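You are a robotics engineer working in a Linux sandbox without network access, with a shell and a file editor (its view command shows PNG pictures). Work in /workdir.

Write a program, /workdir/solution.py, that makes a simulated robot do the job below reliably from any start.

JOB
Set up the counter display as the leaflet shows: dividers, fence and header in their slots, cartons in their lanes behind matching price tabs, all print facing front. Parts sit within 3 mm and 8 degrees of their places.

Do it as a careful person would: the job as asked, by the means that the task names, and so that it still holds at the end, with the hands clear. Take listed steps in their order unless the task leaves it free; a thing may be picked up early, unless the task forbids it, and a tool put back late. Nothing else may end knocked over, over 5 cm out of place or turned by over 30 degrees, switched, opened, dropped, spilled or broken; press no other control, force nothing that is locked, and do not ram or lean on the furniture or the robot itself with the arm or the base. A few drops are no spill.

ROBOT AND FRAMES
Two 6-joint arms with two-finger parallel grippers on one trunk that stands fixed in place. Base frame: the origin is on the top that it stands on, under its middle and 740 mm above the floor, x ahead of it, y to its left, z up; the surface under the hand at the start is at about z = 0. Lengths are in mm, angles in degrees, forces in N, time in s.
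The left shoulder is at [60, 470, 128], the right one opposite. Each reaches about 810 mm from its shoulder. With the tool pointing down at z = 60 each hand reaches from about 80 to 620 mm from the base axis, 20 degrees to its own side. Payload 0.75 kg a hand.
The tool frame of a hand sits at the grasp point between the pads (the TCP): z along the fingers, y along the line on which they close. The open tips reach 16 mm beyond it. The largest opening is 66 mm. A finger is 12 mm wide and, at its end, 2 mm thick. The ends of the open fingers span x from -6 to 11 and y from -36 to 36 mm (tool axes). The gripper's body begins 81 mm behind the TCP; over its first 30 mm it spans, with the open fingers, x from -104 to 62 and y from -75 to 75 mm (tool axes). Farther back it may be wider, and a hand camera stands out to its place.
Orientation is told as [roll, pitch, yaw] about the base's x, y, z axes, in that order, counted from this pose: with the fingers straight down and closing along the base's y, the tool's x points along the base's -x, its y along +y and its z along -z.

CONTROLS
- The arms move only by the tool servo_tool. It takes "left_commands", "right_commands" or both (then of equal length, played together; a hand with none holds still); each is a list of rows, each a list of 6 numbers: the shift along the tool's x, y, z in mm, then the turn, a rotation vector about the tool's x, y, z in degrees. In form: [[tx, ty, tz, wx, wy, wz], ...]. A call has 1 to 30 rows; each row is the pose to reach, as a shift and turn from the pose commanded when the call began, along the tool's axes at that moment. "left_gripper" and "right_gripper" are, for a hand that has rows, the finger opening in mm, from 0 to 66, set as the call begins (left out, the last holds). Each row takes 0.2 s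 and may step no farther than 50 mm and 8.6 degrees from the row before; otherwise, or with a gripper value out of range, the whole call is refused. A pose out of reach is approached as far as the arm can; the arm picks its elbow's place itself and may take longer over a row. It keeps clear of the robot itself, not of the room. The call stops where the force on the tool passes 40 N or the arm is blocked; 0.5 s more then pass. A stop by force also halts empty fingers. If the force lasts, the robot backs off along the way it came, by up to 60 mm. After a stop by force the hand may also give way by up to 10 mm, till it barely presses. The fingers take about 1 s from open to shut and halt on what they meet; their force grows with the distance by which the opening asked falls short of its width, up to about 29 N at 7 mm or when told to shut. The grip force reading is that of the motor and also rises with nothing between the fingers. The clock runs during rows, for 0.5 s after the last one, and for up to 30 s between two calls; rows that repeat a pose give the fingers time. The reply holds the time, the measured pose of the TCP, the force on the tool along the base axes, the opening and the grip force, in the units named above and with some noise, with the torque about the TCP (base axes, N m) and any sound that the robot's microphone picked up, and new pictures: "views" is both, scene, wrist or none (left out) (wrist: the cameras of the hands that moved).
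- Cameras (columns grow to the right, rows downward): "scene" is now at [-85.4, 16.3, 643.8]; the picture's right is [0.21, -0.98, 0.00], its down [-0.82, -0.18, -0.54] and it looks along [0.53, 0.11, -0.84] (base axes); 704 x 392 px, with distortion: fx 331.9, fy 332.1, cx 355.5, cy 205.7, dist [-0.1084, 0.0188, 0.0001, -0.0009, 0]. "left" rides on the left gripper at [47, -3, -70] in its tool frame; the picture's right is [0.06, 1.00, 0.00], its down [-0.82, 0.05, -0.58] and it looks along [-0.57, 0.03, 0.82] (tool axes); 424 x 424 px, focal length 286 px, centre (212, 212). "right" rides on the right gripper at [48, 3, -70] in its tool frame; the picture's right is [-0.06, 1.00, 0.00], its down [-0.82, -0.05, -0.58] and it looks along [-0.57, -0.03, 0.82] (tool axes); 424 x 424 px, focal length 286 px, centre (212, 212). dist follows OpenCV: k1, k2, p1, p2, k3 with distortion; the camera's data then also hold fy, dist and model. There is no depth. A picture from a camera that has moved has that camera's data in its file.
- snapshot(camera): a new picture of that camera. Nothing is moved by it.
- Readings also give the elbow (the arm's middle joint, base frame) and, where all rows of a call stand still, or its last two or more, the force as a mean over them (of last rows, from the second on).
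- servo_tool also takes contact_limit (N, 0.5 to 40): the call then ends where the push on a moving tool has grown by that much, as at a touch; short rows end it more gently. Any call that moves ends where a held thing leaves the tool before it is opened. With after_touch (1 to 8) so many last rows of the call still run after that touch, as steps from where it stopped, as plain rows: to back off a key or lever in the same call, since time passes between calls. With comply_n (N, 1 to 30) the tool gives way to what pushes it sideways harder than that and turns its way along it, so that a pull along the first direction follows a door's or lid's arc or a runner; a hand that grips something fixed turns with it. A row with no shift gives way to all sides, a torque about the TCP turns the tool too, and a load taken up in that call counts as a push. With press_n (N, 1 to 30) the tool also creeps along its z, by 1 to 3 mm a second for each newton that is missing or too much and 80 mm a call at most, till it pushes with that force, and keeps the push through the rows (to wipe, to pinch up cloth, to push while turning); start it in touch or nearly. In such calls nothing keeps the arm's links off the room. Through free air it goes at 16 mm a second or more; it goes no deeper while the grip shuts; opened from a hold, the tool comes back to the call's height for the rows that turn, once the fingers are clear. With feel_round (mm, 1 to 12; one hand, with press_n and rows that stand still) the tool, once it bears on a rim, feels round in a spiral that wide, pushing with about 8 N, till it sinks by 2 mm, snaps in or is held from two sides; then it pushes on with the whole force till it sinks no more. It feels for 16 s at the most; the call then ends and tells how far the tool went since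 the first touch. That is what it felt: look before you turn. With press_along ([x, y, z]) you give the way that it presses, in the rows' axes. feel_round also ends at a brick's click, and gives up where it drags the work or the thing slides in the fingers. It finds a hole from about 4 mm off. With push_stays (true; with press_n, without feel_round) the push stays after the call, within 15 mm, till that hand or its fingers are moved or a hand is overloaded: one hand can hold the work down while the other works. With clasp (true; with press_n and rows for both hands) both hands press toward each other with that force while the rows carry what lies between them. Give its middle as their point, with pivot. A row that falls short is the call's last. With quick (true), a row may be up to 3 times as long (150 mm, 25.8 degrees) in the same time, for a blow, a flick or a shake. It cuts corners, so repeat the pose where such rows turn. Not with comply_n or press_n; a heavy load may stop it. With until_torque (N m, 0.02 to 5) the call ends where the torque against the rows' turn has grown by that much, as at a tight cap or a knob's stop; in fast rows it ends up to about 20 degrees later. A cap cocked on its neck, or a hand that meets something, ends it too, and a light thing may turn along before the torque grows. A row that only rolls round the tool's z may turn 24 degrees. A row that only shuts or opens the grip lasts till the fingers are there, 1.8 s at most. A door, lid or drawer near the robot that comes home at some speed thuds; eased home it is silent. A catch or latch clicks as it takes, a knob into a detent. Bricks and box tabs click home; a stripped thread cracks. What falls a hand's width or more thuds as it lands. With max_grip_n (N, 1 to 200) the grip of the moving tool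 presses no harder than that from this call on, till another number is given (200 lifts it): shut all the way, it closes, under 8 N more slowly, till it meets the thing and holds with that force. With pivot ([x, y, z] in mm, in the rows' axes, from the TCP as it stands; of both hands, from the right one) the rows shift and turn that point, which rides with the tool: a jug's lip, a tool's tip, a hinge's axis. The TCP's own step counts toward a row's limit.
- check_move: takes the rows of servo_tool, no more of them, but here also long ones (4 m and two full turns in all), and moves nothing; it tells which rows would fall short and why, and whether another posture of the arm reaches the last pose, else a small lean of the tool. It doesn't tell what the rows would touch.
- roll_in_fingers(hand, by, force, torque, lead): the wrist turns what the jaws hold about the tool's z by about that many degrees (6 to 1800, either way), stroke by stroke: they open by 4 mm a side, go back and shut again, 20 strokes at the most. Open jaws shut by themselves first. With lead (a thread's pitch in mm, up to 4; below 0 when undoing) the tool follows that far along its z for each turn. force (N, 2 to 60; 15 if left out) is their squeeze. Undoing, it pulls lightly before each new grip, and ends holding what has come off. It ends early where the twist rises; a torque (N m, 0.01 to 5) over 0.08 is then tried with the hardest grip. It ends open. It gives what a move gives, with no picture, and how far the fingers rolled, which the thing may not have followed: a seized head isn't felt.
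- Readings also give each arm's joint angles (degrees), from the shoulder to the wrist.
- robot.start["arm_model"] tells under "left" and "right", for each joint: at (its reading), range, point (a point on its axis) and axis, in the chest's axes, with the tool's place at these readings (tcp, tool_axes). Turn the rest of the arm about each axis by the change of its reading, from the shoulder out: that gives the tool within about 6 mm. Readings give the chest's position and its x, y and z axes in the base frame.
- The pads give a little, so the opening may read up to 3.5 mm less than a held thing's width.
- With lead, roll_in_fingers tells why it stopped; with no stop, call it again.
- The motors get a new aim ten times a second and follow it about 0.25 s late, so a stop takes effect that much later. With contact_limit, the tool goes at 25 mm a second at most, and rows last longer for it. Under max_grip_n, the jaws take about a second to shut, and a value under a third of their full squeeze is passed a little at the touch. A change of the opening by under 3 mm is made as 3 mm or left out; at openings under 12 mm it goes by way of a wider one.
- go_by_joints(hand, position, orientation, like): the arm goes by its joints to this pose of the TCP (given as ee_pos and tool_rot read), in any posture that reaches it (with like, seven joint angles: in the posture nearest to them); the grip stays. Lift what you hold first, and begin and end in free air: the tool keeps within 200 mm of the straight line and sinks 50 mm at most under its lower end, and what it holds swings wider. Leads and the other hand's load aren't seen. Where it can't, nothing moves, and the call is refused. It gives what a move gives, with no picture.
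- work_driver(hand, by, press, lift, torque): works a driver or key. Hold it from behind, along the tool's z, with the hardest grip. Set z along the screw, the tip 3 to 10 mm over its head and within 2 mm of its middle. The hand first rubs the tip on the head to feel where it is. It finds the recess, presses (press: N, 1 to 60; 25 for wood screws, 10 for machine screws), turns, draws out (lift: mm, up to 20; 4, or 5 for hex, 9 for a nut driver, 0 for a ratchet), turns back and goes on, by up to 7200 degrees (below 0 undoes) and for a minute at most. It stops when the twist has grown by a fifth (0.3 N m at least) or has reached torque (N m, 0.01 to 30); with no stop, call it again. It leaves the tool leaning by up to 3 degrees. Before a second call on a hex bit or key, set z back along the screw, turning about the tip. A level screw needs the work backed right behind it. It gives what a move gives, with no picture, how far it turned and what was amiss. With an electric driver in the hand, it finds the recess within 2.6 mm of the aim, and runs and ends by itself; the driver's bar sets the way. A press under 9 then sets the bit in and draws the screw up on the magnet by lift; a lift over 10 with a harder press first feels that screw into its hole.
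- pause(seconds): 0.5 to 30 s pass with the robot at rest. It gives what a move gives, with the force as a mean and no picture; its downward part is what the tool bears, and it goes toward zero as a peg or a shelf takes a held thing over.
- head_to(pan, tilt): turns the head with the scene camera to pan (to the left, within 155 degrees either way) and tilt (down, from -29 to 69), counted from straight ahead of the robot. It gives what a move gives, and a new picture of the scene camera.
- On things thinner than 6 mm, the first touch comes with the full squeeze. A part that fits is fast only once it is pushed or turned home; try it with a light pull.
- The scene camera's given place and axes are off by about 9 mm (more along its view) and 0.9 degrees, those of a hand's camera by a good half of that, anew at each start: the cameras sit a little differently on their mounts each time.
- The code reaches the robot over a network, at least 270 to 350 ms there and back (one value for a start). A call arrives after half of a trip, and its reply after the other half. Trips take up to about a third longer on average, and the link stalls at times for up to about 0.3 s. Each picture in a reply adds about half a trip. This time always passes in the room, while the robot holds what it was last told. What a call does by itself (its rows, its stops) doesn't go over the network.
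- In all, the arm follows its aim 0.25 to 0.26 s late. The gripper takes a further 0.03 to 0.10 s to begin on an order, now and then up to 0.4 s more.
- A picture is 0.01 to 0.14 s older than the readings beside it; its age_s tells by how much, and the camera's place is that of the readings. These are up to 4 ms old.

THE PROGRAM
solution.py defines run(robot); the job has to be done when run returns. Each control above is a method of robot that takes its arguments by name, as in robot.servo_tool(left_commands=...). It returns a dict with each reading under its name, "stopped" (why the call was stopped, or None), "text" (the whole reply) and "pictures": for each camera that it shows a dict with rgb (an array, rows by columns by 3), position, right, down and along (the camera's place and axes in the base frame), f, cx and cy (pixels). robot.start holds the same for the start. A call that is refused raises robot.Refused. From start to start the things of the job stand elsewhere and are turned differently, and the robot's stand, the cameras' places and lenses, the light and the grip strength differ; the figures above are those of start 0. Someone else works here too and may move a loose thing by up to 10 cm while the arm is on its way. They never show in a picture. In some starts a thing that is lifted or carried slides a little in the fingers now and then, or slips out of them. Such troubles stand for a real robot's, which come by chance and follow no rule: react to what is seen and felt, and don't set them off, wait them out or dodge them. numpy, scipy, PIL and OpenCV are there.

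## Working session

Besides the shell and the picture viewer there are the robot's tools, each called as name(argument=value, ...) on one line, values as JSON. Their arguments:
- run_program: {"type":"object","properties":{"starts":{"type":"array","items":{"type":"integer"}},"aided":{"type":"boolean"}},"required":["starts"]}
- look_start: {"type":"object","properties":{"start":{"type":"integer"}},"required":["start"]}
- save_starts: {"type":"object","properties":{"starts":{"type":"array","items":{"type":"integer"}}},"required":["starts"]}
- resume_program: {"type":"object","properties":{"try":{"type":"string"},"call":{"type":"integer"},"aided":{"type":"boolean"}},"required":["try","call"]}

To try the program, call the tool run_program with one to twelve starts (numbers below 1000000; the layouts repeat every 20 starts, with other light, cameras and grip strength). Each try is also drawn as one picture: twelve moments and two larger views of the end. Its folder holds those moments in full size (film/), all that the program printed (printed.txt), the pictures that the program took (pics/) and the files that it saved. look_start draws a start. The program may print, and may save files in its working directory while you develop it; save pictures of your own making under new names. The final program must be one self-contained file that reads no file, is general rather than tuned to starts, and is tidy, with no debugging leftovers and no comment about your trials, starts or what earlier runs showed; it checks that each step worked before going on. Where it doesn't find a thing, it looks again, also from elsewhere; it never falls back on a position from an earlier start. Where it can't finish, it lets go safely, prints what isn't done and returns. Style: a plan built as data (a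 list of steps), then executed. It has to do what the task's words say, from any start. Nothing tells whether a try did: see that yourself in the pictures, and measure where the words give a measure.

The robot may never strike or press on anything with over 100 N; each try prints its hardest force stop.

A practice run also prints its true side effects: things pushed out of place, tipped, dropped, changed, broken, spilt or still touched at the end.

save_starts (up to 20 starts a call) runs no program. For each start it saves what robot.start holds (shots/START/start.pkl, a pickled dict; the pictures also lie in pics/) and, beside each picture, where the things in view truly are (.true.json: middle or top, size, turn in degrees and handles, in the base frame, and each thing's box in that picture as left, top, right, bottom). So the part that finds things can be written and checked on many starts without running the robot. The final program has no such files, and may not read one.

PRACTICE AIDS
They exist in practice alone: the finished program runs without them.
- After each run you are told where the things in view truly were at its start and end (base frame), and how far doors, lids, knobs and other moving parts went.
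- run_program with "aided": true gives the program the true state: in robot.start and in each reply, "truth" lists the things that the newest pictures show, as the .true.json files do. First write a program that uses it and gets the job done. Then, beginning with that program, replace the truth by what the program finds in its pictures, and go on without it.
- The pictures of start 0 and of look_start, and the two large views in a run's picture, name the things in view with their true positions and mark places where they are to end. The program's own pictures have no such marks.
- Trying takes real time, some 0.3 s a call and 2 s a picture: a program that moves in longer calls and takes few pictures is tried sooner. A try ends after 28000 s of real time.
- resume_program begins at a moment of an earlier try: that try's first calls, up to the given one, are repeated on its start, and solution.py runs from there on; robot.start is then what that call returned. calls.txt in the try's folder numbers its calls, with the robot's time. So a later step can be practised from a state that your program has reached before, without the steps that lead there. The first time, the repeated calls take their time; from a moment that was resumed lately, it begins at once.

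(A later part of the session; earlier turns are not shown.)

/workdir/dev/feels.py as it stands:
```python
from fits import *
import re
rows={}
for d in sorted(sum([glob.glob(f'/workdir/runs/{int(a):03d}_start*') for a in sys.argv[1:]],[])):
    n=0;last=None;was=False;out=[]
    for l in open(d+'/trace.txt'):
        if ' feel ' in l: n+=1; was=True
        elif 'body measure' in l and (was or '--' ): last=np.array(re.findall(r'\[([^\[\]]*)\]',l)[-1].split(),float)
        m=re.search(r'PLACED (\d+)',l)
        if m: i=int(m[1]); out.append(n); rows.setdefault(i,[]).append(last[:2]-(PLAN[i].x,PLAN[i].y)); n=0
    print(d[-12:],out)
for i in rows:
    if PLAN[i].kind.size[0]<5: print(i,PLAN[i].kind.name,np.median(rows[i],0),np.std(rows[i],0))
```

run_program(starts=[160,161,163,164,165,166,167,168,169,170,171,173])

```text
start 160: the program ran to its end; ended at 1463 s after 703 calls; force stops 0; side effects: none; picture: runs/016_start160/film.png
truly, at the start (base frame, mm): lane divider middle [320.0, -165.0, 30.0], turned 0.0 degrees; lane divider middle [320.0, -220.0, 30.0], turned 0.0 degrees; lane divider middle [320.0, -275.0, 30.0], turned 0.0 degrees; lane divider middle [320.0, -330.0, 30.0], turned 0.0 degrees; front fence middle [195.0, -250.0, 30.0], turned -90.0 degrees; header panel middle [441.0, -280.0, 82.0], turned -90.0 degrees; orange price tab middle [190.0, 345.0, 28.0], turned -90.0 degrees; peg carton middle [262.0, 350.0, 41.0], turned -87.0 degrees; peg carton middle [262.0, 262.0, 41.0], turned -92.0 degrees; peg carton middle [262.0, 174.0, 41.0], turned -89.0 degrees; teal price tab middle [190.0, 260.0, 28.0], turned -90.0 degrees; straw carton middle [422.0, 350.0, 60.0], turned -92.0 degrees; straw carton middle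 [422.0, 262.0, 60.0], turned -89.0 degrees; purple price tab middle [190.0, 175.0, 28.0], turned -90.0 degrees; tea light carton middle [340.0, 350.0, 41.0], turned -89.0 degrees; tea light carton middle [340.0, 262.0, 41.0], turned -87.0 degrees
truly, at the end (base frame, mm): lane divider middle [293.0, 87.0, 36.0], turned 0.0 degrees; lane divider middle [294.0, 27.0, 36.0], turned 0.0 degrees; lane divider middle [294.0, -18.0, 36.0], turned 0.0 degrees; lane divider middle [293.0, -78.0, 36.0], turned 0.0 degrees; front fence middle [213.0, 5.0, 36.0], turned -90.0 degrees; header panel middle [376.0, 4.0, 88.0], turned -90.0 degrees; orange price tab middle [191.0, 56.0, 34.0], turned -90.0 degrees; peg carton middle [293.0, 56.0, 47.0], turned -90.0 degrees; peg carton middle [252.0, 56.0, 47.0], turned -90.0 degrees; peg carton middle [334.0, 56.0, 47.0], turned -90.0 degrees; teal price tab middle [191.0, 4.0, 34.0], turned -90.0 degrees; straw carton middle [264.0, 3.0, 66.0], turned -90.0 degrees; straw carton middle [325.0, 4.0, 66.0], turned -90.0 degrees; purple price tab middle [190.0, -46.0, 39.0], turned -90.0 degrees; tea light carton middle [292.0, -49.0, 47.0], turned -90.0 degrees; tea light carton middle [252.0, -48.0, 47.0], turned -90.0 degrees
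the header would not go in; trying again
cpu 116 real 1759

start 161: the program ran to its end; ended at 1734 s after 843 calls; force stops 0; side effects: none; picture: runs/016_start161/film.png
truly, at the start (base frame, mm): lane divider middle [370.0, -215.0, 30.0], turned 0.0 degrees; lane divider middle [370.0, -270.0, 30.0], turned 0.0 degrees; lane divider middle [370.0, -325.0, 30.0], turned 0.0 degrees; lane divider middle [370.0, -380.0, 30.0], turned 0.0 degrees; front fence middle [245.0, -300.0, 30.0], turned -90.0 degrees; header panel middle [491.0, -330.0, 82.0], turned -90.0 degrees; orange price tab middle [240.0, 295.0, 28.0], turned -90.0 degrees; peg carton middle [312.0, 300.0, 41.0], turned -87.0 degrees; peg carton middle [312.0, 212.0, 41.0], turned -92.0 degrees; peg carton middle [312.0, 124.0, 41.0], turned -89.0 degrees; teal price tab middle [240.0, 210.0, 28.0], turned -90.0 degrees; straw carton middle [472.0, 300.0, 60.0], turned -92.0 degrees; straw carton middle [472.0, 212.0, 60.0], turned -89.0 degrees; purple price tab middle [240.0, 125.0, 28.0], turned -90.0 degrees; tea light carton middle [390.0, 300.0, 41.0], turned -89.0 degrees; tea light carton middle [390.0, 212.0, 41.0], turned -87.0 degrees
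truly, at the end (base frame, mm): lane divider middle [344.0, 37.0, 36.0], turned 0.0 degrees; lane divider middle [345.0, -22.0, 36.0], turned 0.0 degrees; lane divider middle [345.0, -67.0, 36.0], turned 0.0 degrees; lane divider middle [345.0, -128.0, 36.0], turned 0.0 degrees; front fence middle [263.0, -45.0, 36.0], turned -90.0 degrees; header panel middle [425.0, -45.0, 88.0], turned -90.0 degrees; orange price tab middle [241.0, 7.0, 34.0], turned -90.0 degrees; peg carton middle [343.0, 7.0, 47.0], turned -90.0 degrees; peg carton middle [303.0, 8.0, 47.0], turned -90.0 degrees; peg carton middle [385.0, 8.0, 47.0], turned -90.0 degrees; teal price tab middle [241.0, -45.0, 34.0], turned -90.0 degrees; straw carton middle [313.0, -44.0, 66.0], turned -91.0 degrees; straw carton middle [375.0, -45.0, 66.0], turned -90.0 degrees; purple price tab middle [241.0, -98.0, 34.0], turned -90.0 degrees; tea light carton middle [345.0, -98.0, 47.0], turned -90.0 degrees; tea light carton middle [303.0, -97.0, 47.0], turned -90.0 degrees
the straw carton is off its place; trying again
the straw carton is not where it was; trying again
the header would not go in; trying again
cpu 131 real 1903

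start 163: the program ran to its end; ended at 1386 s after 659 calls; force stops 0; side effects: none; picture: runs/016_start163/film.png
truly, at the start (base frame, mm): lane divider middle [370.0, -215.0, 30.0], turned 0.0 degrees; lane divider middle [370.0, -270.0, 30.0], turned 0.0 degrees; lane divider middle [370.0, -325.0, 30.0], turned 0.0 degrees; lane divider middle [370.0, -380.0, 30.0], turned 0.0 degrees; front fence middle [245.0, -300.0, 30.0], turned -90.0 degrees; header panel middle [491.0, -330.0, 82.0], turned -90.0 degrees; orange price tab middle [240.0, 295.0, 28.0], turned -90.0 degrees; peg carton middle [312.0, 300.0, 41.0], turned -87.0 degrees; peg carton middle [312.0, 212.0, 41.0], turned -92.0 degrees; peg carton middle [292.0, 121.0, 41.0], turned 124.0 degrees; teal price tab middle [240.0, 210.0, 28.0], turned -90.0 degrees; straw carton middle [472.0, 300.0, 60.0], turned -92.0 degrees; straw carton middle [472.0, 212.0, 60.0], turned -89.0 degrees; purple price tab middle [240.0, 125.0, 28.0], turned -90.0 degrees; tea light carton middle [390.0, 300.0, 41.0], turned -89.0 degrees; tea light carton middle [390.0, 212.0, 41.0], turned -87.0 degrees
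truly, at the end (base frame, mm): lane divider middle [343.0, 37.0, 36.0], turned 0.0 degrees; lane divider middle [344.0, -23.0, 36.0], turned 0.0 degrees; lane divider middle [344.0, -68.0, 36.0], turned 0.0 degrees; lane divider middle [344.0, -128.0, 36.0], turned 0.0 degrees; front fence middle [263.0, -45.0, 36.0], turned -90.0 degrees; header panel middle [426.0, -45.0, 88.0], turned -90.0 degrees; orange price tab middle [241.0, 7.0, 34.0], turned -90.0 degrees; peg carton middle [343.0, 7.0, 47.0], turned -90.0 degrees; peg carton middle [303.0, 7.0, 47.0], turned -90.0 degrees; peg carton middle [385.0, 9.0, 47.0], turned -90.0 degrees; teal price tab middle [241.0, -46.0, 34.0], turned -90.0 degrees; straw carton middle [313.0, -45.0, 66.0], turned -90.0 degrees; straw carton middle [373.0, -47.0, 66.0], turned -90.0 degrees; purple price tab middle [240.0, -97.0, 34.0], turned -90.0 degrees; tea light carton middle [343.0, -99.0, 47.0], turned -90.0 degrees; tea light carton middle [302.0, -98.0, 47.0], turned -90.0 degrees
cpu 106 real 1429

start 164: the program ran to its end; ended at 887 s after 382 calls; force stops 0; side effects: none; picture: runs/016_start164/film.png
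truly, at the start (base frame, mm): lane divider middle [370.0, -215.0, 30.0], turned 0.0 degrees; lane divider middle [370.0, -270.0, 30.0], turned 0.0 degrees; lane divider middle [370.0, -325.0, 30.0], turned 0.0 degrees; lane divider middle [370.0, -380.0, 30.0], turned 0.0 degrees; front fence middle [245.0, -300.0, 30.0], turned -90.0 degrees; header panel middle [493.0, -330.0, 82.0], turned -90.0 degrees; orange price tab middle [240.0, 295.0, 28.0], turned -90.0 degrees; peg carton middle [310.0, 309.0, 41.0], turned 87.0 degrees; peg carton middle [312.0, 212.0, 41.0], turned -92.0 degrees; peg carton middle [312.0, 124.0, 41.0], turned -89.0 degrees; teal price tab middle [240.0, 210.0, 28.0], turned -90.0 degrees; straw carton middle [472.0, 300.0, 60.0], turned -92.0 degrees; straw carton middle [472.0, 212.0, 60.0], turned -89.0 degrees; purple price tab middle [240.0, 125.0, 28.0], turned -90.0 degrees; tea light carton middle [390.0, 300.0, 41.0], turned -89.0 degrees; tea light carton middle [390.0, 212.0, 41.0], turned -87.0 degrees
truly, at the end (base frame, mm): lane divider middle [345.0, 38.0, 36.0], turned 0.0 degrees; lane divider middle [346.0, -22.0, 36.0], turned 0.0 degrees; lane divider middle [346.0, -68.0, 36.0], turned 0.0 degrees; lane divider middle [345.0, -127.0, 36.0], turned 0.0 degrees; front fence middle [264.0, -45.0, 36.0], turned -90.0 degrees; header panel middle [495.0, -330.0, 82.0], turned -90.0 degrees; orange price tab middle [276.0, 225.0, 14.0], turned -92.0 degrees; peg carton middle [310.0, 309.0, 41.0], turned 87.0 degrees; peg carton middle [169.0, 209.0, 29.0], turned -90.0 degrees; peg carton middle [312.0, 124.0, 41.0], turned -89.0 degrees; teal price tab middle [242.0, -45.0, 34.0], turned -90.0 degrees; straw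 carton middle [472.0, 300.0, 60.0], turned -92.0 degrees; straw carton middle [472.0, 212.0, 60.0], turned -89.0 degrees; purple price tab middle [242.0, -97.0, 34.0], turned -90.0 degrees; tea light carton middle [390.0, 300.0, 41.0], turned -89.0 degrees; tea light carton middle [390.0, 212.0, 41.0], turned -87.0 degrees
the orange tab slipped out of the fingers; trying again
the orange tab is not where it was; trying again
the orange tab is not where it was; trying again
the orange tab is not where it was; trying again
the orange tab is not where it was; trying again
the orange tab is not where it was; trying again
the orange tab is not where it was; trying again
the orange tab is not where it was; trying again
the orange tab is not where it was; trying again
the orange tab is not where it was; trying again
the orange tab is not where it was; trying again
the orange tab is not where it was; trying again
the orange tab is not where it was; trying again
the orange tab is not where it was; trying again
the orange tab is not where it was; trying again
Not done: the orange tab at x = -103.3, y = 52.5 in the tray.
Not done: the tea light carton at x = 41.2, y = -52.5 in the tray.
Not done: the tea light carton at x = -41.2, y = -52.5 in the tray.
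Not done: the tea light carton at x = 0, y = -52.5 in the tray.
Not done: the peg carton at x = 41.2, y = 52.5 in the tray.
Not done: the peg carton at x = -41.2, y = 52.5 in the tray.
Not done: the peg carton at x = 0, y = 52.5 in the tray.
Not done: the straw carton at x = 31.2, y = 0 in the tray.
Not done: the straw carton at x = -29.8, y = 0 in the tray.
Not done: the header at x = 82.3, y = 0 in the tray.
cpu 84 real 900

start 165: the program ran to its end; ended at 1394 s after 698 calls; force stops 0; side effects: none; picture: runs/016_start165/film.png
truly, at the start (base frame, mm): lane divider middle [370.0, -215.0, 30.0], turned 0.0 degrees; lane divider middle [370.0, -270.0, 30.0], turned 0.0 degrees; lane divider middle [370.0, -325.0, 30.0], turned 0.0 degrees; lane divider middle [370.0, -380.0, 30.0], turned 0.0 degrees; front fence middle [245.0, -300.0, 30.0], turned -90.0 degrees; header panel middle [491.0, -330.0, 82.0], turned -90.0 degrees; orange price tab middle [240.0, 295.0, 28.0], turned -90.0 degrees; peg carton middle [312.0, 300.0, 41.0], turned -87.0 degrees; peg carton middle [312.0, 212.0, 41.0], turned -92.0 degrees; peg carton middle [301.0, 126.0, 41.0], turned 29.0 degrees; teal price tab middle [240.0, 210.0, 28.0], turned -90.0 degrees; straw carton middle [472.0, 300.0, 60.0], turned -92.0 degrees; straw carton middle [472.0, 212.0, 60.0], turned -89.0 degrees; purple price tab middle [240.0, 125.0, 28.0], turned -90.0 degrees; tea light carton middle [390.0, 300.0, 41.0], turned -89.0 degrees; tea light carton middle [390.0, 212.0, 41.0], turned -87.0 degrees
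truly, at the end (base frame, mm): lane divider middle [346.0, 38.0, 36.0], turned 0.0 degrees; lane divider middle [346.0, -22.0, 36.0], turned 0.0 degrees; lane divider middle [346.0, -67.0, 36.0], turned 0.0 degrees; lane divider middle [346.0, -128.0, 36.0], turned 0.0 degrees; front fence middle [265.0, -44.0, 36.0], turned -90.0 degrees; header panel middle [428.0, -44.0, 88.0], turned -90.0 degrees; orange price tab middle [242.0, 8.0, 34.0], turned -90.0 degrees; peg carton middle [343.0, 8.0, 47.0], turned -90.0 degrees; peg carton middle [304.0, 9.0, 47.0], turned -90.0 degrees; peg carton middle [387.0, 8.0, 47.0], turned -90.0 degrees; teal price tab middle [242.0, -45.0, 34.0], turned -90.0 degrees; straw carton middle [315.0, -45.0, 66.0], turned -90.0 degrees; straw carton middle [376.0, -45.0, 66.0], turned -90.0 degrees; purple price tab middle [242.0, -96.0, 34.0], turned -90.0 degrees; tea light carton middle [344.0, -97.0, 47.0], turned -90.0 degrees; tea light carton middle [304.0, -97.0, 47.0], turned -90.0 degrees
cpu 111 real 1510

start 166: the program ran to its end; ended at 1535 s after 722 calls; force stops 0; side effects: none; picture: runs/016_start166/film.png
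truly, at the start (base frame, mm): lane divider middle [370.0, -215.0, 30.0], turned 0.0 degrees; lane divider middle [370.0, -270.0, 30.0], turned 0.0 degrees; lane divider middle [370.0, -325.0, 30.0], turned 0.0 degrees; lane divider middle [370.0, -380.0, 30.0], turned 0.0 degrees; front fence middle [245.0, -300.0, 30.0], turned -90.0 degrees; header panel middle [491.0, -330.0, 82.0], turned -90.0 degrees; orange price tab middle [240.0, 295.0, 28.0], turned -90.0 degrees; peg carton middle [312.0, 300.0, 41.0], turned -87.0 degrees; peg carton middle [312.0, 212.0, 41.0], turned -92.0 degrees; peg carton middle [312.0, 124.0, 41.0], turned -89.0 degrees; teal price tab middle [240.0, 210.0, 28.0], turned -90.0 degrees; straw carton middle [472.0, 300.0, 60.0], turned -92.0 degrees; straw carton middle [472.0, 212.0, 60.0], turned -89.0 degrees; purple price tab middle [240.0, 125.0, 28.0], turned -90.0 degrees; tea light carton middle [390.0, 300.0, 41.0], turned -89.0 degrees; tea light carton middle [390.0, 212.0, 41.0], turned -87.0 degrees
truly, at the end (base frame, mm): lane divider middle [346.0, 38.0, 36.0], turned 0.0 degrees; lane divider middle [346.0, -22.0, 36.0], turned 0.0 degrees; lane divider middle [346.0, -67.0, 36.0], turned 0.0 degrees; lane divider middle [345.0, -127.0, 36.0], turned 0.0 degrees; front fence middle [264.0, -44.0, 36.0], turned -90.0 degrees; header panel middle [428.0, -44.0, 88.0], turned -90.0 degrees; orange price tab middle [242.0, 8.0, 34.0], turned -90.0 degrees; peg carton middle [344.0, 8.0, 47.0], turned -90.0 degrees; peg carton middle [305.0, 8.0, 47.0], turned -90.0 degrees; peg carton middle [386.0, 7.0, 47.0], turned -90.0 degrees; teal price tab middle [242.0, -45.0, 34.0], turned -90.0 degrees; straw carton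 middle [314.0, -44.0, 66.0], turned -90.0 degrees; straw carton middle [376.0, -45.0, 66.0], turned -90.0 degrees; purple price tab middle [242.0, -97.0, 34.0], turned -90.0 degrees; tea light carton middle [344.0, -97.0, 47.0], turned -90.0 degrees; tea light carton middle [304.0, -96.0, 47.0], turned -90.0 degrees
the teal tab slipped out of the fingers; trying again
the teal tab is not where it was; trying again
cpu 124 real 1709

start 167: the program ran to its end; ended at 1526 s after 732 calls; force stops 0; side effects: none; picture: runs/016_start167/film.png
truly, at the start (base frame, mm): lane divider middle [370.0, -215.0, 30.0], turned 0.0 degrees; lane divider middle [370.0, -270.0, 30.0], turned 0.0 degrees; lane divider middle [370.0, -325.0, 30.0], turned 0.0 degrees; lane divider middle [370.0, -380.0, 30.0], turned 0.0 degrees; front fence middle [245.0, -300.0, 30.0], turned -90.0 degrees; header panel middle [491.0, -330.0, 82.0], turned -90.0 degrees; orange price tab middle [240.0, 295.0, 28.0], turned -90.0 degrees; peg carton middle [312.0, 300.0, 41.0], turned -87.0 degrees; peg carton middle [312.0, 212.0, 41.0], turned -92.0 degrees; peg carton middle [312.0, 124.0, 41.0], turned -89.0 degrees; teal price tab middle [240.0, 210.0, 28.0], turned -90.0 degrees; straw carton middle [472.0, 300.0, 60.0], turned -92.0 degrees; straw carton middle [472.0, 212.0, 60.0], turned -89.0 degrees; purple price tab middle [240.0, 125.0, 28.0], turned -90.0 degrees; tea light carton middle [390.0, 300.0, 41.0], turned -89.0 degrees; tea light carton middle [390.0, 212.0, 41.0], turned -87.0 degrees
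truly, at the end (base frame, mm): lane divider middle [345.0, 38.0, 36.0], turned 0.0 degrees; lane divider middle [346.0, -22.0, 36.0], turned 0.0 degrees; lane divider middle [345.0, -68.0, 36.0], turned 0.0 degrees; lane divider middle [345.0, -128.0, 36.0], turned 0.0 degrees; front fence middle [264.0, -45.0, 36.0], turned -90.0 degrees; header panel middle [428.0, -44.0, 88.0], turned -90.0 degrees; orange price tab middle [242.0, 7.0, 34.0], turned -90.0 degrees; peg carton middle [344.0, 7.0, 47.0], turned -91.0 degrees; peg carton middle [304.0, 7.0, 47.0], turned -90.0 degrees; peg carton middle [386.0, 7.0, 47.0], turned -90.0 degrees; teal price tab middle [242.0, -44.0, 34.0], turned -90.0 degrees; straw carton middle [315.0, -44.0, 66.0], turned -90.0 degrees; straw carton middle [376.0, -46.0, 66.0], turned -90.0 degrees; purple price tab middle [241.0, -97.0, 34.0], turned -90.0 degrees; tea light carton middle [345.0, -97.0, 47.0], turned -90.0 degrees; tea light carton middle [305.0, -96.0, 47.0], turned -90.0 degrees
the peg carton slipped out of the fingers; trying again
cpu 110 real 1572

start 168: the program ran to its end; ended at 1507 s after 715 calls; force stops 0; side effects: none; picture: runs/016_start168/film.png
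truly, at the start (base frame, mm): lane divider middle [370.0, -215.0, 30.0], turned 0.0 degrees; lane divider middle [370.0, -270.0, 30.0], turned 0.0 degrees; lane divider middle [370.0, -325.0, 30.0], turned 0.0 degrees; lane divider middle [370.0, -380.0, 30.0], turned 0.0 degrees; front fence middle [245.0, -300.0, 30.0], turned -90.0 degrees; header panel middle [491.0, -330.0, 82.0], turned -90.0 degrees; orange price tab middle [240.0, 295.0, 28.0], turned -90.0 degrees; peg carton middle [312.0, 300.0, 41.0], turned -87.0 degrees; peg carton middle [312.0, 212.0, 41.0], turned -92.0 degrees; peg carton middle [312.0, 124.0, 41.0], turned -89.0 degrees; teal price tab middle [240.0, 210.0, 28.0], turned -90.0 degrees; straw carton middle [472.0, 300.0, 60.0], turned -92.0 degrees; straw carton middle [472.0, 212.0, 60.0], turned -89.0 degrees; purple price tab middle [240.0, 125.0, 28.0], turned -90.0 degrees; tea light carton middle [390.0, 300.0, 41.0], turned -89.0 degrees; tea light carton middle [390.0, 212.0, 41.0], turned -87.0 degrees
truly, at the end (base frame, mm): lane divider middle [344.0, 37.0, 36.0], turned 0.0 degrees; lane divider middle [344.0, -22.0, 36.0], turned 0.0 degrees; lane divider middle [344.0, -68.0, 36.0], turned 0.0 degrees; lane divider middle [344.0, -128.0, 36.0], turned 0.0 degrees; front fence middle [263.0, -45.0, 36.0], turned -90.0 degrees; header panel middle [426.0, -46.0, 88.0], turned -90.0 degrees; orange price tab middle [240.0, 7.0, 34.0], turned -90.0 degrees; peg carton middle [344.0, 7.0, 47.0], turned -90.0 degrees; peg carton middle [303.0, 6.0, 47.0], turned -90.0 degrees; peg carton middle [384.0, 7.0, 47.0], turned -90.0 degrees; teal price tab middle [241.0, -45.0, 34.0], turned -90.0 degrees; straw carton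 middle [313.0, -46.0, 66.0], turned -90.0 degrees; straw carton middle [374.0, -46.0, 66.0], turned -90.0 degrees; purple price tab middle [241.0, -98.0, 34.0], turned -90.0 degrees; tea light carton middle [344.0, -98.0, 47.0], turned -90.0 degrees; tea light carton middle [302.0, -98.0, 47.0], turned -90.0 degrees
the tea light carton is not where it was; trying again
the peg carton has shifted in the fingers; trying again
cpu 123 real 1600

start 169: the program ran to its end; ended at 1351 s after 669 calls; force stops 0; side effects: none; picture: runs/016_start169/film.png
truly, at the start (base frame, mm): lane divider middle [320.0, -165.0, 30.0], turned 0.0 degrees; lane divider middle [320.0, -220.0, 30.0], turned 0.0 degrees; lane divider middle [320.0, -275.0, 30.0], turned 0.0 degrees; lane divider middle [320.0, -330.0, 30.0], turned 0.0 degrees; front fence middle [195.0, -250.0, 30.0], turned -90.0 degrees; header panel middle [441.0, -280.0, 82.0], turned -90.0 degrees; orange price tab middle [190.0, 345.0, 28.0], turned -90.0 degrees; peg carton middle [262.0, 350.0, 41.0], turned -87.0 degrees; peg carton middle [262.0, 262.0, 41.0], turned -92.0 degrees; peg carton middle [262.0, 174.0, 41.0], turned -89.0 degrees; teal price tab middle [190.0, 260.0, 28.0], turned -90.0 degrees; straw carton middle [422.0, 350.0, 60.0], turned -92.0 degrees; straw carton middle [422.0, 262.0, 60.0], turned -89.0 degrees; purple price tab middle [190.0, 175.0, 28.0], turned -90.0 degrees; tea light carton middle [340.0, 350.0, 41.0], turned -89.0 degrees; tea light carton middle [345.0, 254.0, 41.0], turned -73.0 degrees
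truly, at the end (base frame, mm): lane divider middle [294.0, 87.0, 36.0], turned 0.0 degrees; lane divider middle [294.0, 27.0, 36.0], turned 0.0 degrees; lane divider middle [294.0, -19.0, 36.0], turned 0.0 degrees; lane divider middle [293.0, -78.0, 36.0], turned 0.0 degrees; front fence middle [213.0, 5.0, 36.0], turned -90.0 degrees; header panel middle [376.0, 4.0, 88.0], turned -90.0 degrees; orange price tab middle [191.0, 58.0, 34.0], turned -90.0 degrees; peg carton middle [293.0, 57.0, 47.0], turned -90.0 degrees; peg carton middle [252.0, 57.0, 47.0], turned -90.0 degrees; peg carton middle [334.0, 57.0, 47.0], turned -90.0 degrees; teal price tab middle [190.0, 5.0, 34.0], turned -90.0 degrees; straw carton middle [265.0, 4.0, 66.0], turned -90.0 degrees; straw carton middle [325.0, 3.0, 66.0], turned -90.0 degrees; purple price tab middle [189.0, -48.0, 34.0], turned -90.0 degrees; tea light carton middle [292.0, -49.0, 47.0], turned -90.0 degrees; tea light carton middle [252.0, -49.0, 47.0], turned -90.0 degrees
the straw carton is off its place; trying again
cpu 106 real 1475

start 170: the program ran to its end; ended at 1570 s after 733 calls; force stops 0; side effects: none; picture: runs/016_start170/film.png
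truly, at the start (base frame, mm): lane divider middle [370.0, -215.0, 30.0], turned 0.0 degrees; lane divider middle [370.0, -270.0, 30.0], turned 0.0 degrees; lane divider middle [370.0, -325.0, 30.0], turned 0.0 degrees; lane divider middle [370.0, -380.0, 30.0], turned 0.0 degrees; front fence middle [245.0, -300.0, 30.0], turned -90.0 degrees; header panel middle [491.0, -330.0, 82.0], turned -90.0 degrees; orange price tab middle [240.0, 295.0, 28.0], turned -90.0 degrees; peg carton middle [312.0, 300.0, 41.0], turned -87.0 degrees; peg carton middle [312.0, 212.0, 41.0], turned -92.0 degrees; peg carton middle [312.0, 124.0, 41.0], turned -89.0 degrees; teal price tab middle [240.0, 210.0, 28.0], turned -90.0 degrees; straw carton middle [472.0, 300.0, 60.0], turned -92.0 degrees; straw carton middle [472.0, 212.0, 60.0], turned -89.0 degrees; purple price tab middle [240.0, 125.0, 28.0], turned -90.0 degrees; tea light carton middle [390.0, 300.0, 41.0], turned -89.0 degrees; tea light carton middle [390.0, 212.0, 41.0], turned -87.0 degrees
truly, at the end (base frame, mm): lane divider middle [345.0, 38.0, 36.0], turned 0.0 degrees; lane divider middle [345.0, -22.0, 36.0], turned 0.0 degrees; lane divider middle [346.0, -67.0, 36.0], turned 0.0 degrees; front fence middle [264.0, -45.0, 36.0], turned -90.0 degrees; header panel middle [428.0, -44.0, 88.0], turned -90.0 degrees; orange price tab middle [242.0, 8.0, 34.0], turned -90.0 degrees; peg carton middle [344.0, 8.0, 47.0], turned -90.0 degrees; peg carton middle [304.0, 8.0, 47.0], turned -90.0 degrees; peg carton middle [386.0, 7.0, 47.0], turned -90.0 degrees; teal price tab middle [242.0, -45.0, 34.0], turned -90.0 degrees; straw carton middle [315.0, -44.0, 66.0], turned -90.0 degrees; straw carton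 middle [375.0, -44.0, 66.0], turned -90.0 degrees; purple price tab middle [242.0, -97.0, 34.0], turned -90.0 degrees; tea light carton middle [347.0, -97.0, 47.0], turned -90.0 degrees; tea light carton middle [304.0, -97.0, 47.0], turned -90.0 degrees; tea light carton middle [386.0, -97.0, 47.0], turned -90.0 degrees
cpu 115 real 1760

start 171: the program ran to its end; ended at 2095 s after 953 calls; force stops 0; side effects: none; picture: runs/016_start171/film.png
truly, at the start (base frame, mm): lane divider middle [370.0, -215.0, 30.0], turned 0.0 degrees; lane divider middle [370.0, -270.0, 30.0], turned 0.0 degrees; lane divider middle [370.0, -325.0, 30.0], turned 0.0 degrees; lane divider middle [370.0, -380.0, 30.0], turned 0.0 degrees; front fence middle [245.0, -300.0, 30.0], turned -90.0 degrees; header panel middle [493.0, -330.0, 82.0], turned -90.0 degrees; orange price tab middle [240.0, 295.0, 28.0], turned -90.0 degrees; peg carton middle [305.0, 311.0, 41.0], turned 7.0 degrees; peg carton middle [312.0, 212.0, 41.0], turned -92.0 degrees; peg carton middle [312.0, 124.0, 41.0], turned -89.0 degrees; teal price tab middle [240.0, 210.0, 28.0], turned -90.0 degrees; straw carton middle [472.0, 300.0, 60.0], turned -92.0 degrees; straw carton middle [472.0, 212.0, 60.0], turned -89.0 degrees; purple price tab middle [240.0, 125.0, 28.0], turned -90.0 degrees; tea light carton middle [390.0, 300.0, 41.0], turned -89.0 degrees; tea light carton middle [390.0, 212.0, 41.0], turned -87.0 degrees
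truly, at the end (base frame, mm): lane divider middle [345.0, 38.0, 36.0], turned 0.0 degrees; lane divider middle [345.0, -22.0, 36.0], turned 0.0 degrees; lane divider middle [345.0, -67.0, 36.0], turned 0.0 degrees; lane divider middle [345.0, -127.0, 36.0], turned 0.0 degrees; front fence middle [264.0, -44.0, 36.0], turned -90.0 degrees; header panel middle [426.0, -45.0, 88.0], turned -90.0 degrees; orange price tab middle [242.0, 8.0, 34.0], turned -90.0 degrees; peg carton middle [344.0, 9.0, 47.0], turned -90.0 degrees; peg carton middle [304.0, 9.0, 47.0], turned -90.0 degrees; peg carton middle [385.0, 9.0, 47.0], turned -90.0 degrees; teal price tab middle [242.0, -44.0, 34.0], turned -90.0 degrees; straw carton middle [315.0, -44.0, 66.0], turned -91.0 degrees; straw carton middle [377.0, -45.0, 66.0], turned -90.0 degrees; purple price tab middle [242.0, -97.0, 34.0], turned -90.0 degrees; tea light carton middle [345.0, -97.0, 47.0], turned -90.0 degrees; tea light carton middle [304.0, -97.0, 47.0], turned -90.0 degrees
the header did not go all the way down; trying again
the header did not go all the way down; trying again
the header would not go in; trying again
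cpu 166 real 2424

start 173: the program ran to its end; ended at 1585 s after 769 calls; force stops 0; side effects: none; picture: runs/016_start173/film.png
truly, at the start (base frame, mm): lane divider middle [370.0, -165.0, 30.0], turned 0.0 degrees; lane divider middle [370.0, -220.0, 30.0], turned 0.0 degrees; lane divider middle [370.0, -275.0, 30.0], turned 0.0 degrees; lane divider middle [370.0, -330.0, 30.0], turned 0.0 degrees; front fence middle [245.0, -250.0, 30.0], turned -90.0 degrees; header panel middle [494.0, -280.0, 82.0], turned -90.0 degrees; orange price tab middle [240.0, 345.0, 28.0], turned -90.0 degrees; peg carton middle [312.0, 350.0, 41.0], turned -87.0 degrees; peg carton middle [312.0, 262.0, 41.0], turned -92.0 degrees; peg carton middle [312.0, 174.0, 41.0], turned -89.0 degrees; teal price tab middle [240.0, 260.0, 28.0], turned -90.0 degrees; straw carton middle [472.0, 350.0, 60.0], turned -92.0 degrees; straw carton middle [472.0, 262.0, 60.0], turned -89.0 degrees; purple price tab middle [240.0, 175.0, 28.0], turned -90.0 degrees; tea light carton middle [382.0, 365.0, 41.0], turned 93.0 degrees; tea light carton middle [390.0, 262.0, 41.0], turned -87.0 degrees
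truly, at the end (base frame, mm): lane divider middle [345.0, 87.0, 36.0], turned 0.0 degrees; lane divider middle [345.0, 27.0, 36.0], turned 0.0 degrees; lane divider middle [345.0, -18.0, 36.0], turned 0.0 degrees; lane divider middle [346.0, -78.0, 36.0], turned 0.0 degrees; front fence middle [264.0, 4.0, 36.0], turned -90.0 degrees; header panel middle [427.0, 5.0, 88.0], turned -90.0 degrees; orange price tab middle [241.0, 57.0, 34.0], turned -90.0 degrees; peg carton middle [345.0, 58.0, 47.0], turned -90.0 degrees; peg carton middle [304.0, 58.0, 47.0], turned -90.0 degrees; peg carton middle [385.0, 58.0, 47.0], turned -90.0 degrees; teal price tab middle [242.0, 5.0, 34.0], turned -90.0 degrees; straw carton middle [315.0, 5.0, 66.0], turned -89.0 degrees; straw carton middle [377.0, 5.0, 66.0], turned -90.0 degrees; purple price tab middle [242.0, -47.0, 34.0], turned -90.0 degrees; tea light carton middle [344.0, -47.0, 47.0], turned -90.0 degrees; tea light carton middle [304.0, -50.0, 47.0], turned -90.0 degrees
the tea light carton slipped out of the fingers; trying again
the straw carton is off its place; trying again
the straw carton is off its place; trying again
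cpu 109 real 1670
```

```bash
cd /workdir/dev && python feels.py 16 | head -12; ./tr 16.160 170 | grep -v 'cam sight\|tray_in\|REPLY\|face_on' | awk '/PLACED 4/{f=1} /PLACED 5/{print;exit} f' ; echo; ./tr 16.171 150 | grep -v 'cam sight\|tray_in\|REPLY\|cam face_on' | awk '/PLACED 15/{f=1} f' | sed 's/body //; s/header //' | head -64
```

```text
016_start160 [1, 1, 4, 1, 1, 1, 1, 1, 0, 0, 0, 0, 0, 0, 0, 0, 10]
016_start161 [1, 1, 1, 1, 1, 1, 1, 1, 0, 0, 0, 0, 0, 0, 1, 0, 12]
016_start163 [1, 1, 1, 1, 1, 1, 1, 1, 0, 0, 0, 0, 0, 0, 0, 0, 1]
016_start164 [2, 1, 1, 1, 1, 1, 1]
016_start165 [1, 1, 1, 1, 2, 1, 2, 1, 0, 0, 0, 0, 0, 0, 1, 0, 2]
016_start166 [1, 1, 1, 1, 3, 1, 1, 1, 0, 0, 0, 1, 0, 0, 0, 0, 6]
016_start167 [1, 1, 1, 1, 1, 3, 1, 1, 0, 0, 0, 1, 0, 0, 0, 1, 1]
016_start168 [1, 1, 1, 1, 1, 1, 1, 1, 0, 0, 0, 0, 0, 0, 1, 0, 3]
016_start169 [1, 1, 1, 1, 1, 1, 1, 2, 0, 0, 0, 1, 0, 0, 1, 0, 2]
016_start170 [1, 1, 1, 6, 4, 1, 1, 1, 0, 0, 0, 0, 0, 0, 0, 0, 4]
016_start171 [1, 1, 1, 7, 1, 1, 1, 1, 0, 0, 0, 0, 0, 0, 0, 7, 19]
016_start173 [1, 3, 1, 1, 1, 2, 1, 1, 0, 1, 0, 0, 0, 0, 0, 1, 1]
[214 481s] PLACED 4 fence [0.4 2.0 -1.3 0.4 -0.8 0.5]
[217 493s] LEG purple tab ('left', 'final', 18, 'yaw -90 tilt -0') cpu 41
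[219 499s] #139 body locate purple tab 1.0 44 moved [-0.5 -0.4 -0.0 -0.0 0.7 0.0] at [-104.6 168.9 10.3 -0.0 0.7 0.1]
[219 499s] print side 1.0
[219 499s] LEG purple tab ('left', 'final', 18, 'yaw -90 tilt -0') cpu 42
[221 505s] #140 body locate purple tab 0.9 40 moved [-0.1 0.4 -0.0 0.0 0.3 -0.] at [-104.7 169.4 10.3 0.0 1.0 0.1]
[223 507s] #141 body locate purple tab 0.4 30 moved [-0.5 0.0 -0. -0.0 -0.0 0.4] at [-105.2 169.4 10.3 0.0 1. 0.5]
[226 513s] settle left [0.4 -0.4 0.8 0.3 -0.0 -0.]
[228 517s] glide left [0.0 1.2 0.0 -0.1 -0.1 0.4] F [0.3 -0.4 -2.5]
[233 529s] #144 body measure purple tab 0.5 35 moved [-0.9 -0.1 2.2 -0.0 5.2 -0.0] at [-104.5 -51.6 33.8 5.5 0.1 -0.2]
[233 529s] #145 body measure purple tab 0.6 40 moved [-1.1 -0.0 2.7 0.0 5.7 -0.0] at [-104.5 -51.6 33.3 6.0 0.2 -0.2]
[236 534s] settle left [-0.1 0.0 -1.5 0.1 -0.0 0.0]
[238 548s] feel left [0.2 1.0 1.1 -0.0 0.0 -0.0] F [0.2 1.5 0.6]
[240 548s] #148 body measure purple tab 0.3 19 moved [-0.1 0.0 0.5 0.0 -0.3 -0.0] at [-103.4 -51.5 22.3 -0.4 0.2 -0.1]
[240 548s] #149 body measure purple tab 0.4 23 moved [1.3 -0.0 -4.4 -0.0 -5.9 -0.] at [-103.6 -51.4 27. -6.0 0.1 -0.1]
[241 551s] glide left [0.2 0.8 7.3 -0.5 0.1 -0.3] F [-2.7 10.2 6.]
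[243 551s] #154 body measure purple tab 0.4 21 moved [0.2 0.0 -0.4 0.0 -0.1 -0.0] at [-103.2 -51.4 22.3 -0.6 0.1 -0.3]
[243 551s] #155 body measure purple tab 0.4 23 moved [1.0 -0.1 -3.0 0.0 -2.3 -0.0] at [-103.3 -51.1 24.8 -2.8 0.1 -0.3]
[245 557s] glide left [-0.5 0.9 -2.4 -0.1 0.0 -0.1] F [0.8 0. -2.6]
[247 557s] #159 body check purple tab 0.4 41 moved [0.1 0.9 2.5 0.2 0.7 1.0] at [-103.1 -51.5 18.5 0.2 0.7 1.0]
[247 557s] PLACED 5 purple tab [0.1 0.9 2.5 0.2 0.7 1.0]

[699 1507s] PLACED 15 straw carton [-0.1 0.7 0.0 -0.0 0.0 -0.6]
[702 1518s] LEG ('right', 'final', 9, 'yaw 90 tilt -30') cpu 114
[704 1522s] #373 locate 0.8 274 moved [4.1 1.7 -0.0 0.1 2.3 0.1] at [150.9 -285.3 64.3 0.1 2.3 0.2]
[704 1522s] print side 1.0
[704 1522s] LEG ('right', 'final', 9, 'yaw 90 tilt -30') cpu 115
[707 1531s] #374 locate 0.8 340 moved [-0.6 1.3 -0.4 -0.3 0.1 -0.1] at [150.2 -284.0 63.9 -0.2 2.4 0.1]
[709 1534s] #375 locate 0.9 130 moved [-0.4 -0.0 -0.0 -0.0 -0.0 -0.0] at [149.8 -284.1 63.8 -0.2 2.3 0.0]
[713 1541s] settle right [-0.0 -0.4 -1.4 -0.2 0.0 0.]
[715 1545s] glide right [-0.5 -0.3 -2.4 0.0 -0.0 -0.1] F [-0.3 0. -2.8]
[720 1555s] #378 measure 0.6 198 moved [1.1 -0.6 0.4 0.5 -0.0 -0.1] at [83.4 0.9 117.3 -0.1 -1.0 -0.0]
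[721 1555s] #380 face_on 0.8 29 moved [-0. -3.2 -0. 0. 0. -0.] at [83.4 -2.3 117.3 -0.1 -1.0 -0.0]
[724 1560s] settle right [1.1 -0.5 1.1 -0.1 -0.1 0.0]
[726 1574s] feel right [1.0 1.4 5.4 0.5 -0.5 0.0] F [3.9 3.9 1.2]
[728 1574s] #383 measure 0.6 163 moved [-2.9 0.1 1.1 0.0 -0.0 -0.0] at [83.4 5.8 108.1 0.5 -0.5 -0.0]
[729 1574s] #385 face_on 0.8 26 moved [0. -2.3 0. -0. 0. 0.] at [83.4 3.5 108.1 0.5 -0.5 -0.0]
[730 1578s] glide right [0.7 0.2 2.2 0.2 -0.2 0.0] F [-5. -2.7 -1.9]
[732 1578s] #389 measure 0.5 166 moved [-2.4 0.1 0.5 0.2 0.1 0.0] at [84.4 7.1 118.9 0.6 -0.9 -0.1]
[732 1578s] #390 measure 0.5 165 moved [-2.4 0.0 0.5 0.2 0.1 0.0] at [84.4 7.2 118.9 0.6 -0.9 -0.1]
[733 1578s] #392 face_on 0.9 28 moved [0. -3.4 0. -0. 0. 0.] at [84.4 3.7 118.9 0.6 -0.9 -0.1]
[736 1584s] settle right [0.5 0.5 -0.4 0.0 -0.0 -0.0]
[738 1598s] feel right [0.6 -0.0 4.8 0.6 -0.3 0.0] F [1.3 2.2 1.1]
[740 1598s] #395 measure 0.5 146 moved [-2.4 0.1 1.2 0.1 -0.1 -0.1] at [83.2 4.1 107.2 0.7 -0.4 0.0]
[740 1598s] #396 measure 0.5 149 moved [-2.4 0.1 1.2 0.1 -0.1 -0.1] at [83.2 4.1 107.2 0.7 -0.4 0.0]
[741 1598s] #398 face_on 0.4 14 moved [0. -2.6 0. -0. 0. -0.] at [83.2 1.5 107.2 0.7 -0.4 0.0]
[742 1602s] glide right [0.1 -1.0 -0.1 -0.0 -0.0 0.0] F [-4. -3.2 -2.3]
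[744 1602s] #402 measure 0.5 155 moved [-2.6 -0.1 1.4 0.3 0.1 -0.0] at [83.6 3.9 117.1 0.6 -0.8 0.0]
[744 1602s] #403 measure 0.5 156 moved [-2.6 -0.1 1.4 0.3 0.1 -0.0] at [83.6 3.9 117.1 0.6 -0.8 0.0]
[745 1602s] #405 face_on 0.8 28 moved [0. -3.5 0. -0. 0. 0.] at [83.6 0.3 117.0 0.6 -0.8 0.0]
[747 1608s] settle right [0.3 -0.4 0.7 -0.1 0.1 -0.1]
[749 1621s] feel right [-0.3 1.5 6.2 0.7 -0.3 0.0] F [1.9 2. -0.2]
[751 1621s] #409 measure 0.5 141 moved [-2.7 0.1 1.1 -0.2 0.5 -0.0] at [81.5 5.1 109.0 0.2 -0.1 0.2]
[751 1621s] #410 measure 0.5 143 moved [-2.8 0.1 1.2 -0.2 0.6 -0.0] at [81.5 5.1 109.0 0.1 -0.1 0.2]
[752 1621s] #412 face_on 0.6 18 moved [0. -2.0 0. -0. 0. -0.] at [81.5 3.1 109.0 0.2 -0.1 0.2]
[753 1626s] glide right [0.4 -0.2 1.6 0.1 -0.0 -0.1] F [-3.6 -4.1 -2.3]
[755 1626s] #416 measure 0.5 162 moved [-1.7 -0.0 1. 0.1 0.0 -0.0] at [82.0 5.4 117.6 0.2 -0.2 0.1]
[755 1626s] #417 measure 0.5 162 moved [-1.7 -0.0 1. 0.1 0.0 -0.0] at [82.0 5.4 117.6 0.2 -0.2 0.1]
[756 1626s] #419 face_on 0.8 26 moved [0. -2.5 0. -0. 0. 0.] at [82.0 2.9 117.6 0.2 -0.2 0.1]
[757 1630s] settle right [0.4 -0.1 1.2 0.1 0.0 0.1]
[759 1644s] feel right [-1.1 1.8 5.7 0.5 -0.3 0.1] F [2.7 2.1 0.1]
[761 1644s] #423 measure 0.5 139 moved [-2.2 0.2 0.8 -0.1 0.4 0.0] at [80.8 4.6 108.8 0.0 -0.1 0.1]
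[761 1644s] #424 measure 0.5 139 moved [-2.2 0.2 0.9 -0.1 0.4 0.0] at [80.8 4.6 108.8 0.0 -0.1 0.1]
[762 1644s] #426 face_on 0.7 21 moved [-0. -2.2 0. 0. 0. -0.] at [80.8 2.4 108.8 0.0 -0.1 0.1]
[763 1648s] glide right [0.1 -0.4 1.3 0.0 -0. -0.0] F [-3.7 -2.8 -2.7]
[765 1648s] #430 measure 0.5 159 moved [-1.9 -0.1 1.2 0.1 0.0 -0.0] at [81.0 5.0 117.6 0.0 -0.2 0.0]
[765 1648s] #431 measure 0.5 160 moved [-1.9 -0.1 1.2 0.1 0.0 -0.0] at [81.0 5.0 117.6 0.0 -0.2 0.0]
[766 1648s] #433 face_on 0.8 25 moved [0. -2.8 0. -0. 0. 0.] at [81.0 2.2 117.6 0.0 -0.2 0.0]
[768 1654s] settle right [-0.0 -0.3 -0.6 -0.0 0.0 -0.0]
[770 1668s] feel right [-1.7 2.0 0.1 0.2 0.1 -0.2] F [1.4 2.1 0.9]
[772 1668s] #436 measure 0.5 130 moved [-2.3 -0.2 1.5 -0.3 1.5 -0.0] at [79.9 4.2 102.5 -1.3 0.4 0.0]
[772 1668s] #437 measure 0.4 120 moved [-3. -0.0 1.9 -0.2 1.6 0.1] at [79.7 4.9 102.6 -1.3 0.5 -0.1]
[773 1668s] #439 face_on 0.5 11 moved [0. -2.4 0. -0. 0. 0.] at [79.9 1.8 102.6 -1.3 0.4 0.0]
[774 1676s] glide right [-0.9 2.7 12.9 1.4 0.0 -0.5] F [1.2 0.2 13.2]
[776 1676s] #443 measure 0.5 128 moved [-2.3 -0.3 0.8 -0.0 1.6 -0.0] at [81.2 6.1 82.3 -0.1 0.1 -0.5]
[776 1676s] #444 measure 0.6 162 moved [0.9 -0.5 -1.1 -0.0 1.4 -0.5] at [81.7 2.6 82.1 0.1 -0.2 -0.1]
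[777 1676s] #446 face_on 0.7 6 moved [0. 0.2 0. 0. 0. -0.] at [81.7 2.8 82.1 0.1 -0.2 -0.1]
[777 1676s] SETBACK the did not go all the way down
[787 1705s] #450 measure 0.5 139 moved [-0.2 -0.9 -0.4 -0.4 0.1 0.4] at [80.7 1.2 113.6 -0.7 0.8 0.4]
[787 1705s] #451 measure 0.5 139 moved [-0.2 -0.9 -0.4 -0.4 0.1 0.4] at [80.8 1.2 113.6 -0.7 0.8 0.4]
[788 1705s] #453 face_on 0.7 21 moved [-0. 1.0 -0. 0. 0. -0.] at [80.7 2.2 113.6 -0.7 0.8 0.4]
[791 1712s] settle right [-0.7 -0.0 -1.5 -0.2 0.1 0.1]
[793 1725s] feel right [2.2 0.3 6.3 0.9 -0.2 -0.6] F [1.2 0.8 6.7]
[795 1725s] #456 measure 0.4 122 moved [0.3 -0.9 -0.1 -0.4 1.0 0.3] at [84.3 0.5 108.4 -0.0 0.3 -0.6]
[795 1725s] #457 measure 0.4 121 moved [0.3 -0.9 -0.1 -0.4 1.0 0.3] at [84.4 0.5 108.4 -0.0 0.3 -0.6]
[796 1725s] #459 face_on 0.7 17 moved [-0. -0.4 -0. 0. 0. -0.] at [84.3 0.1 108.4 -0.0 0.3 -0.6]
```

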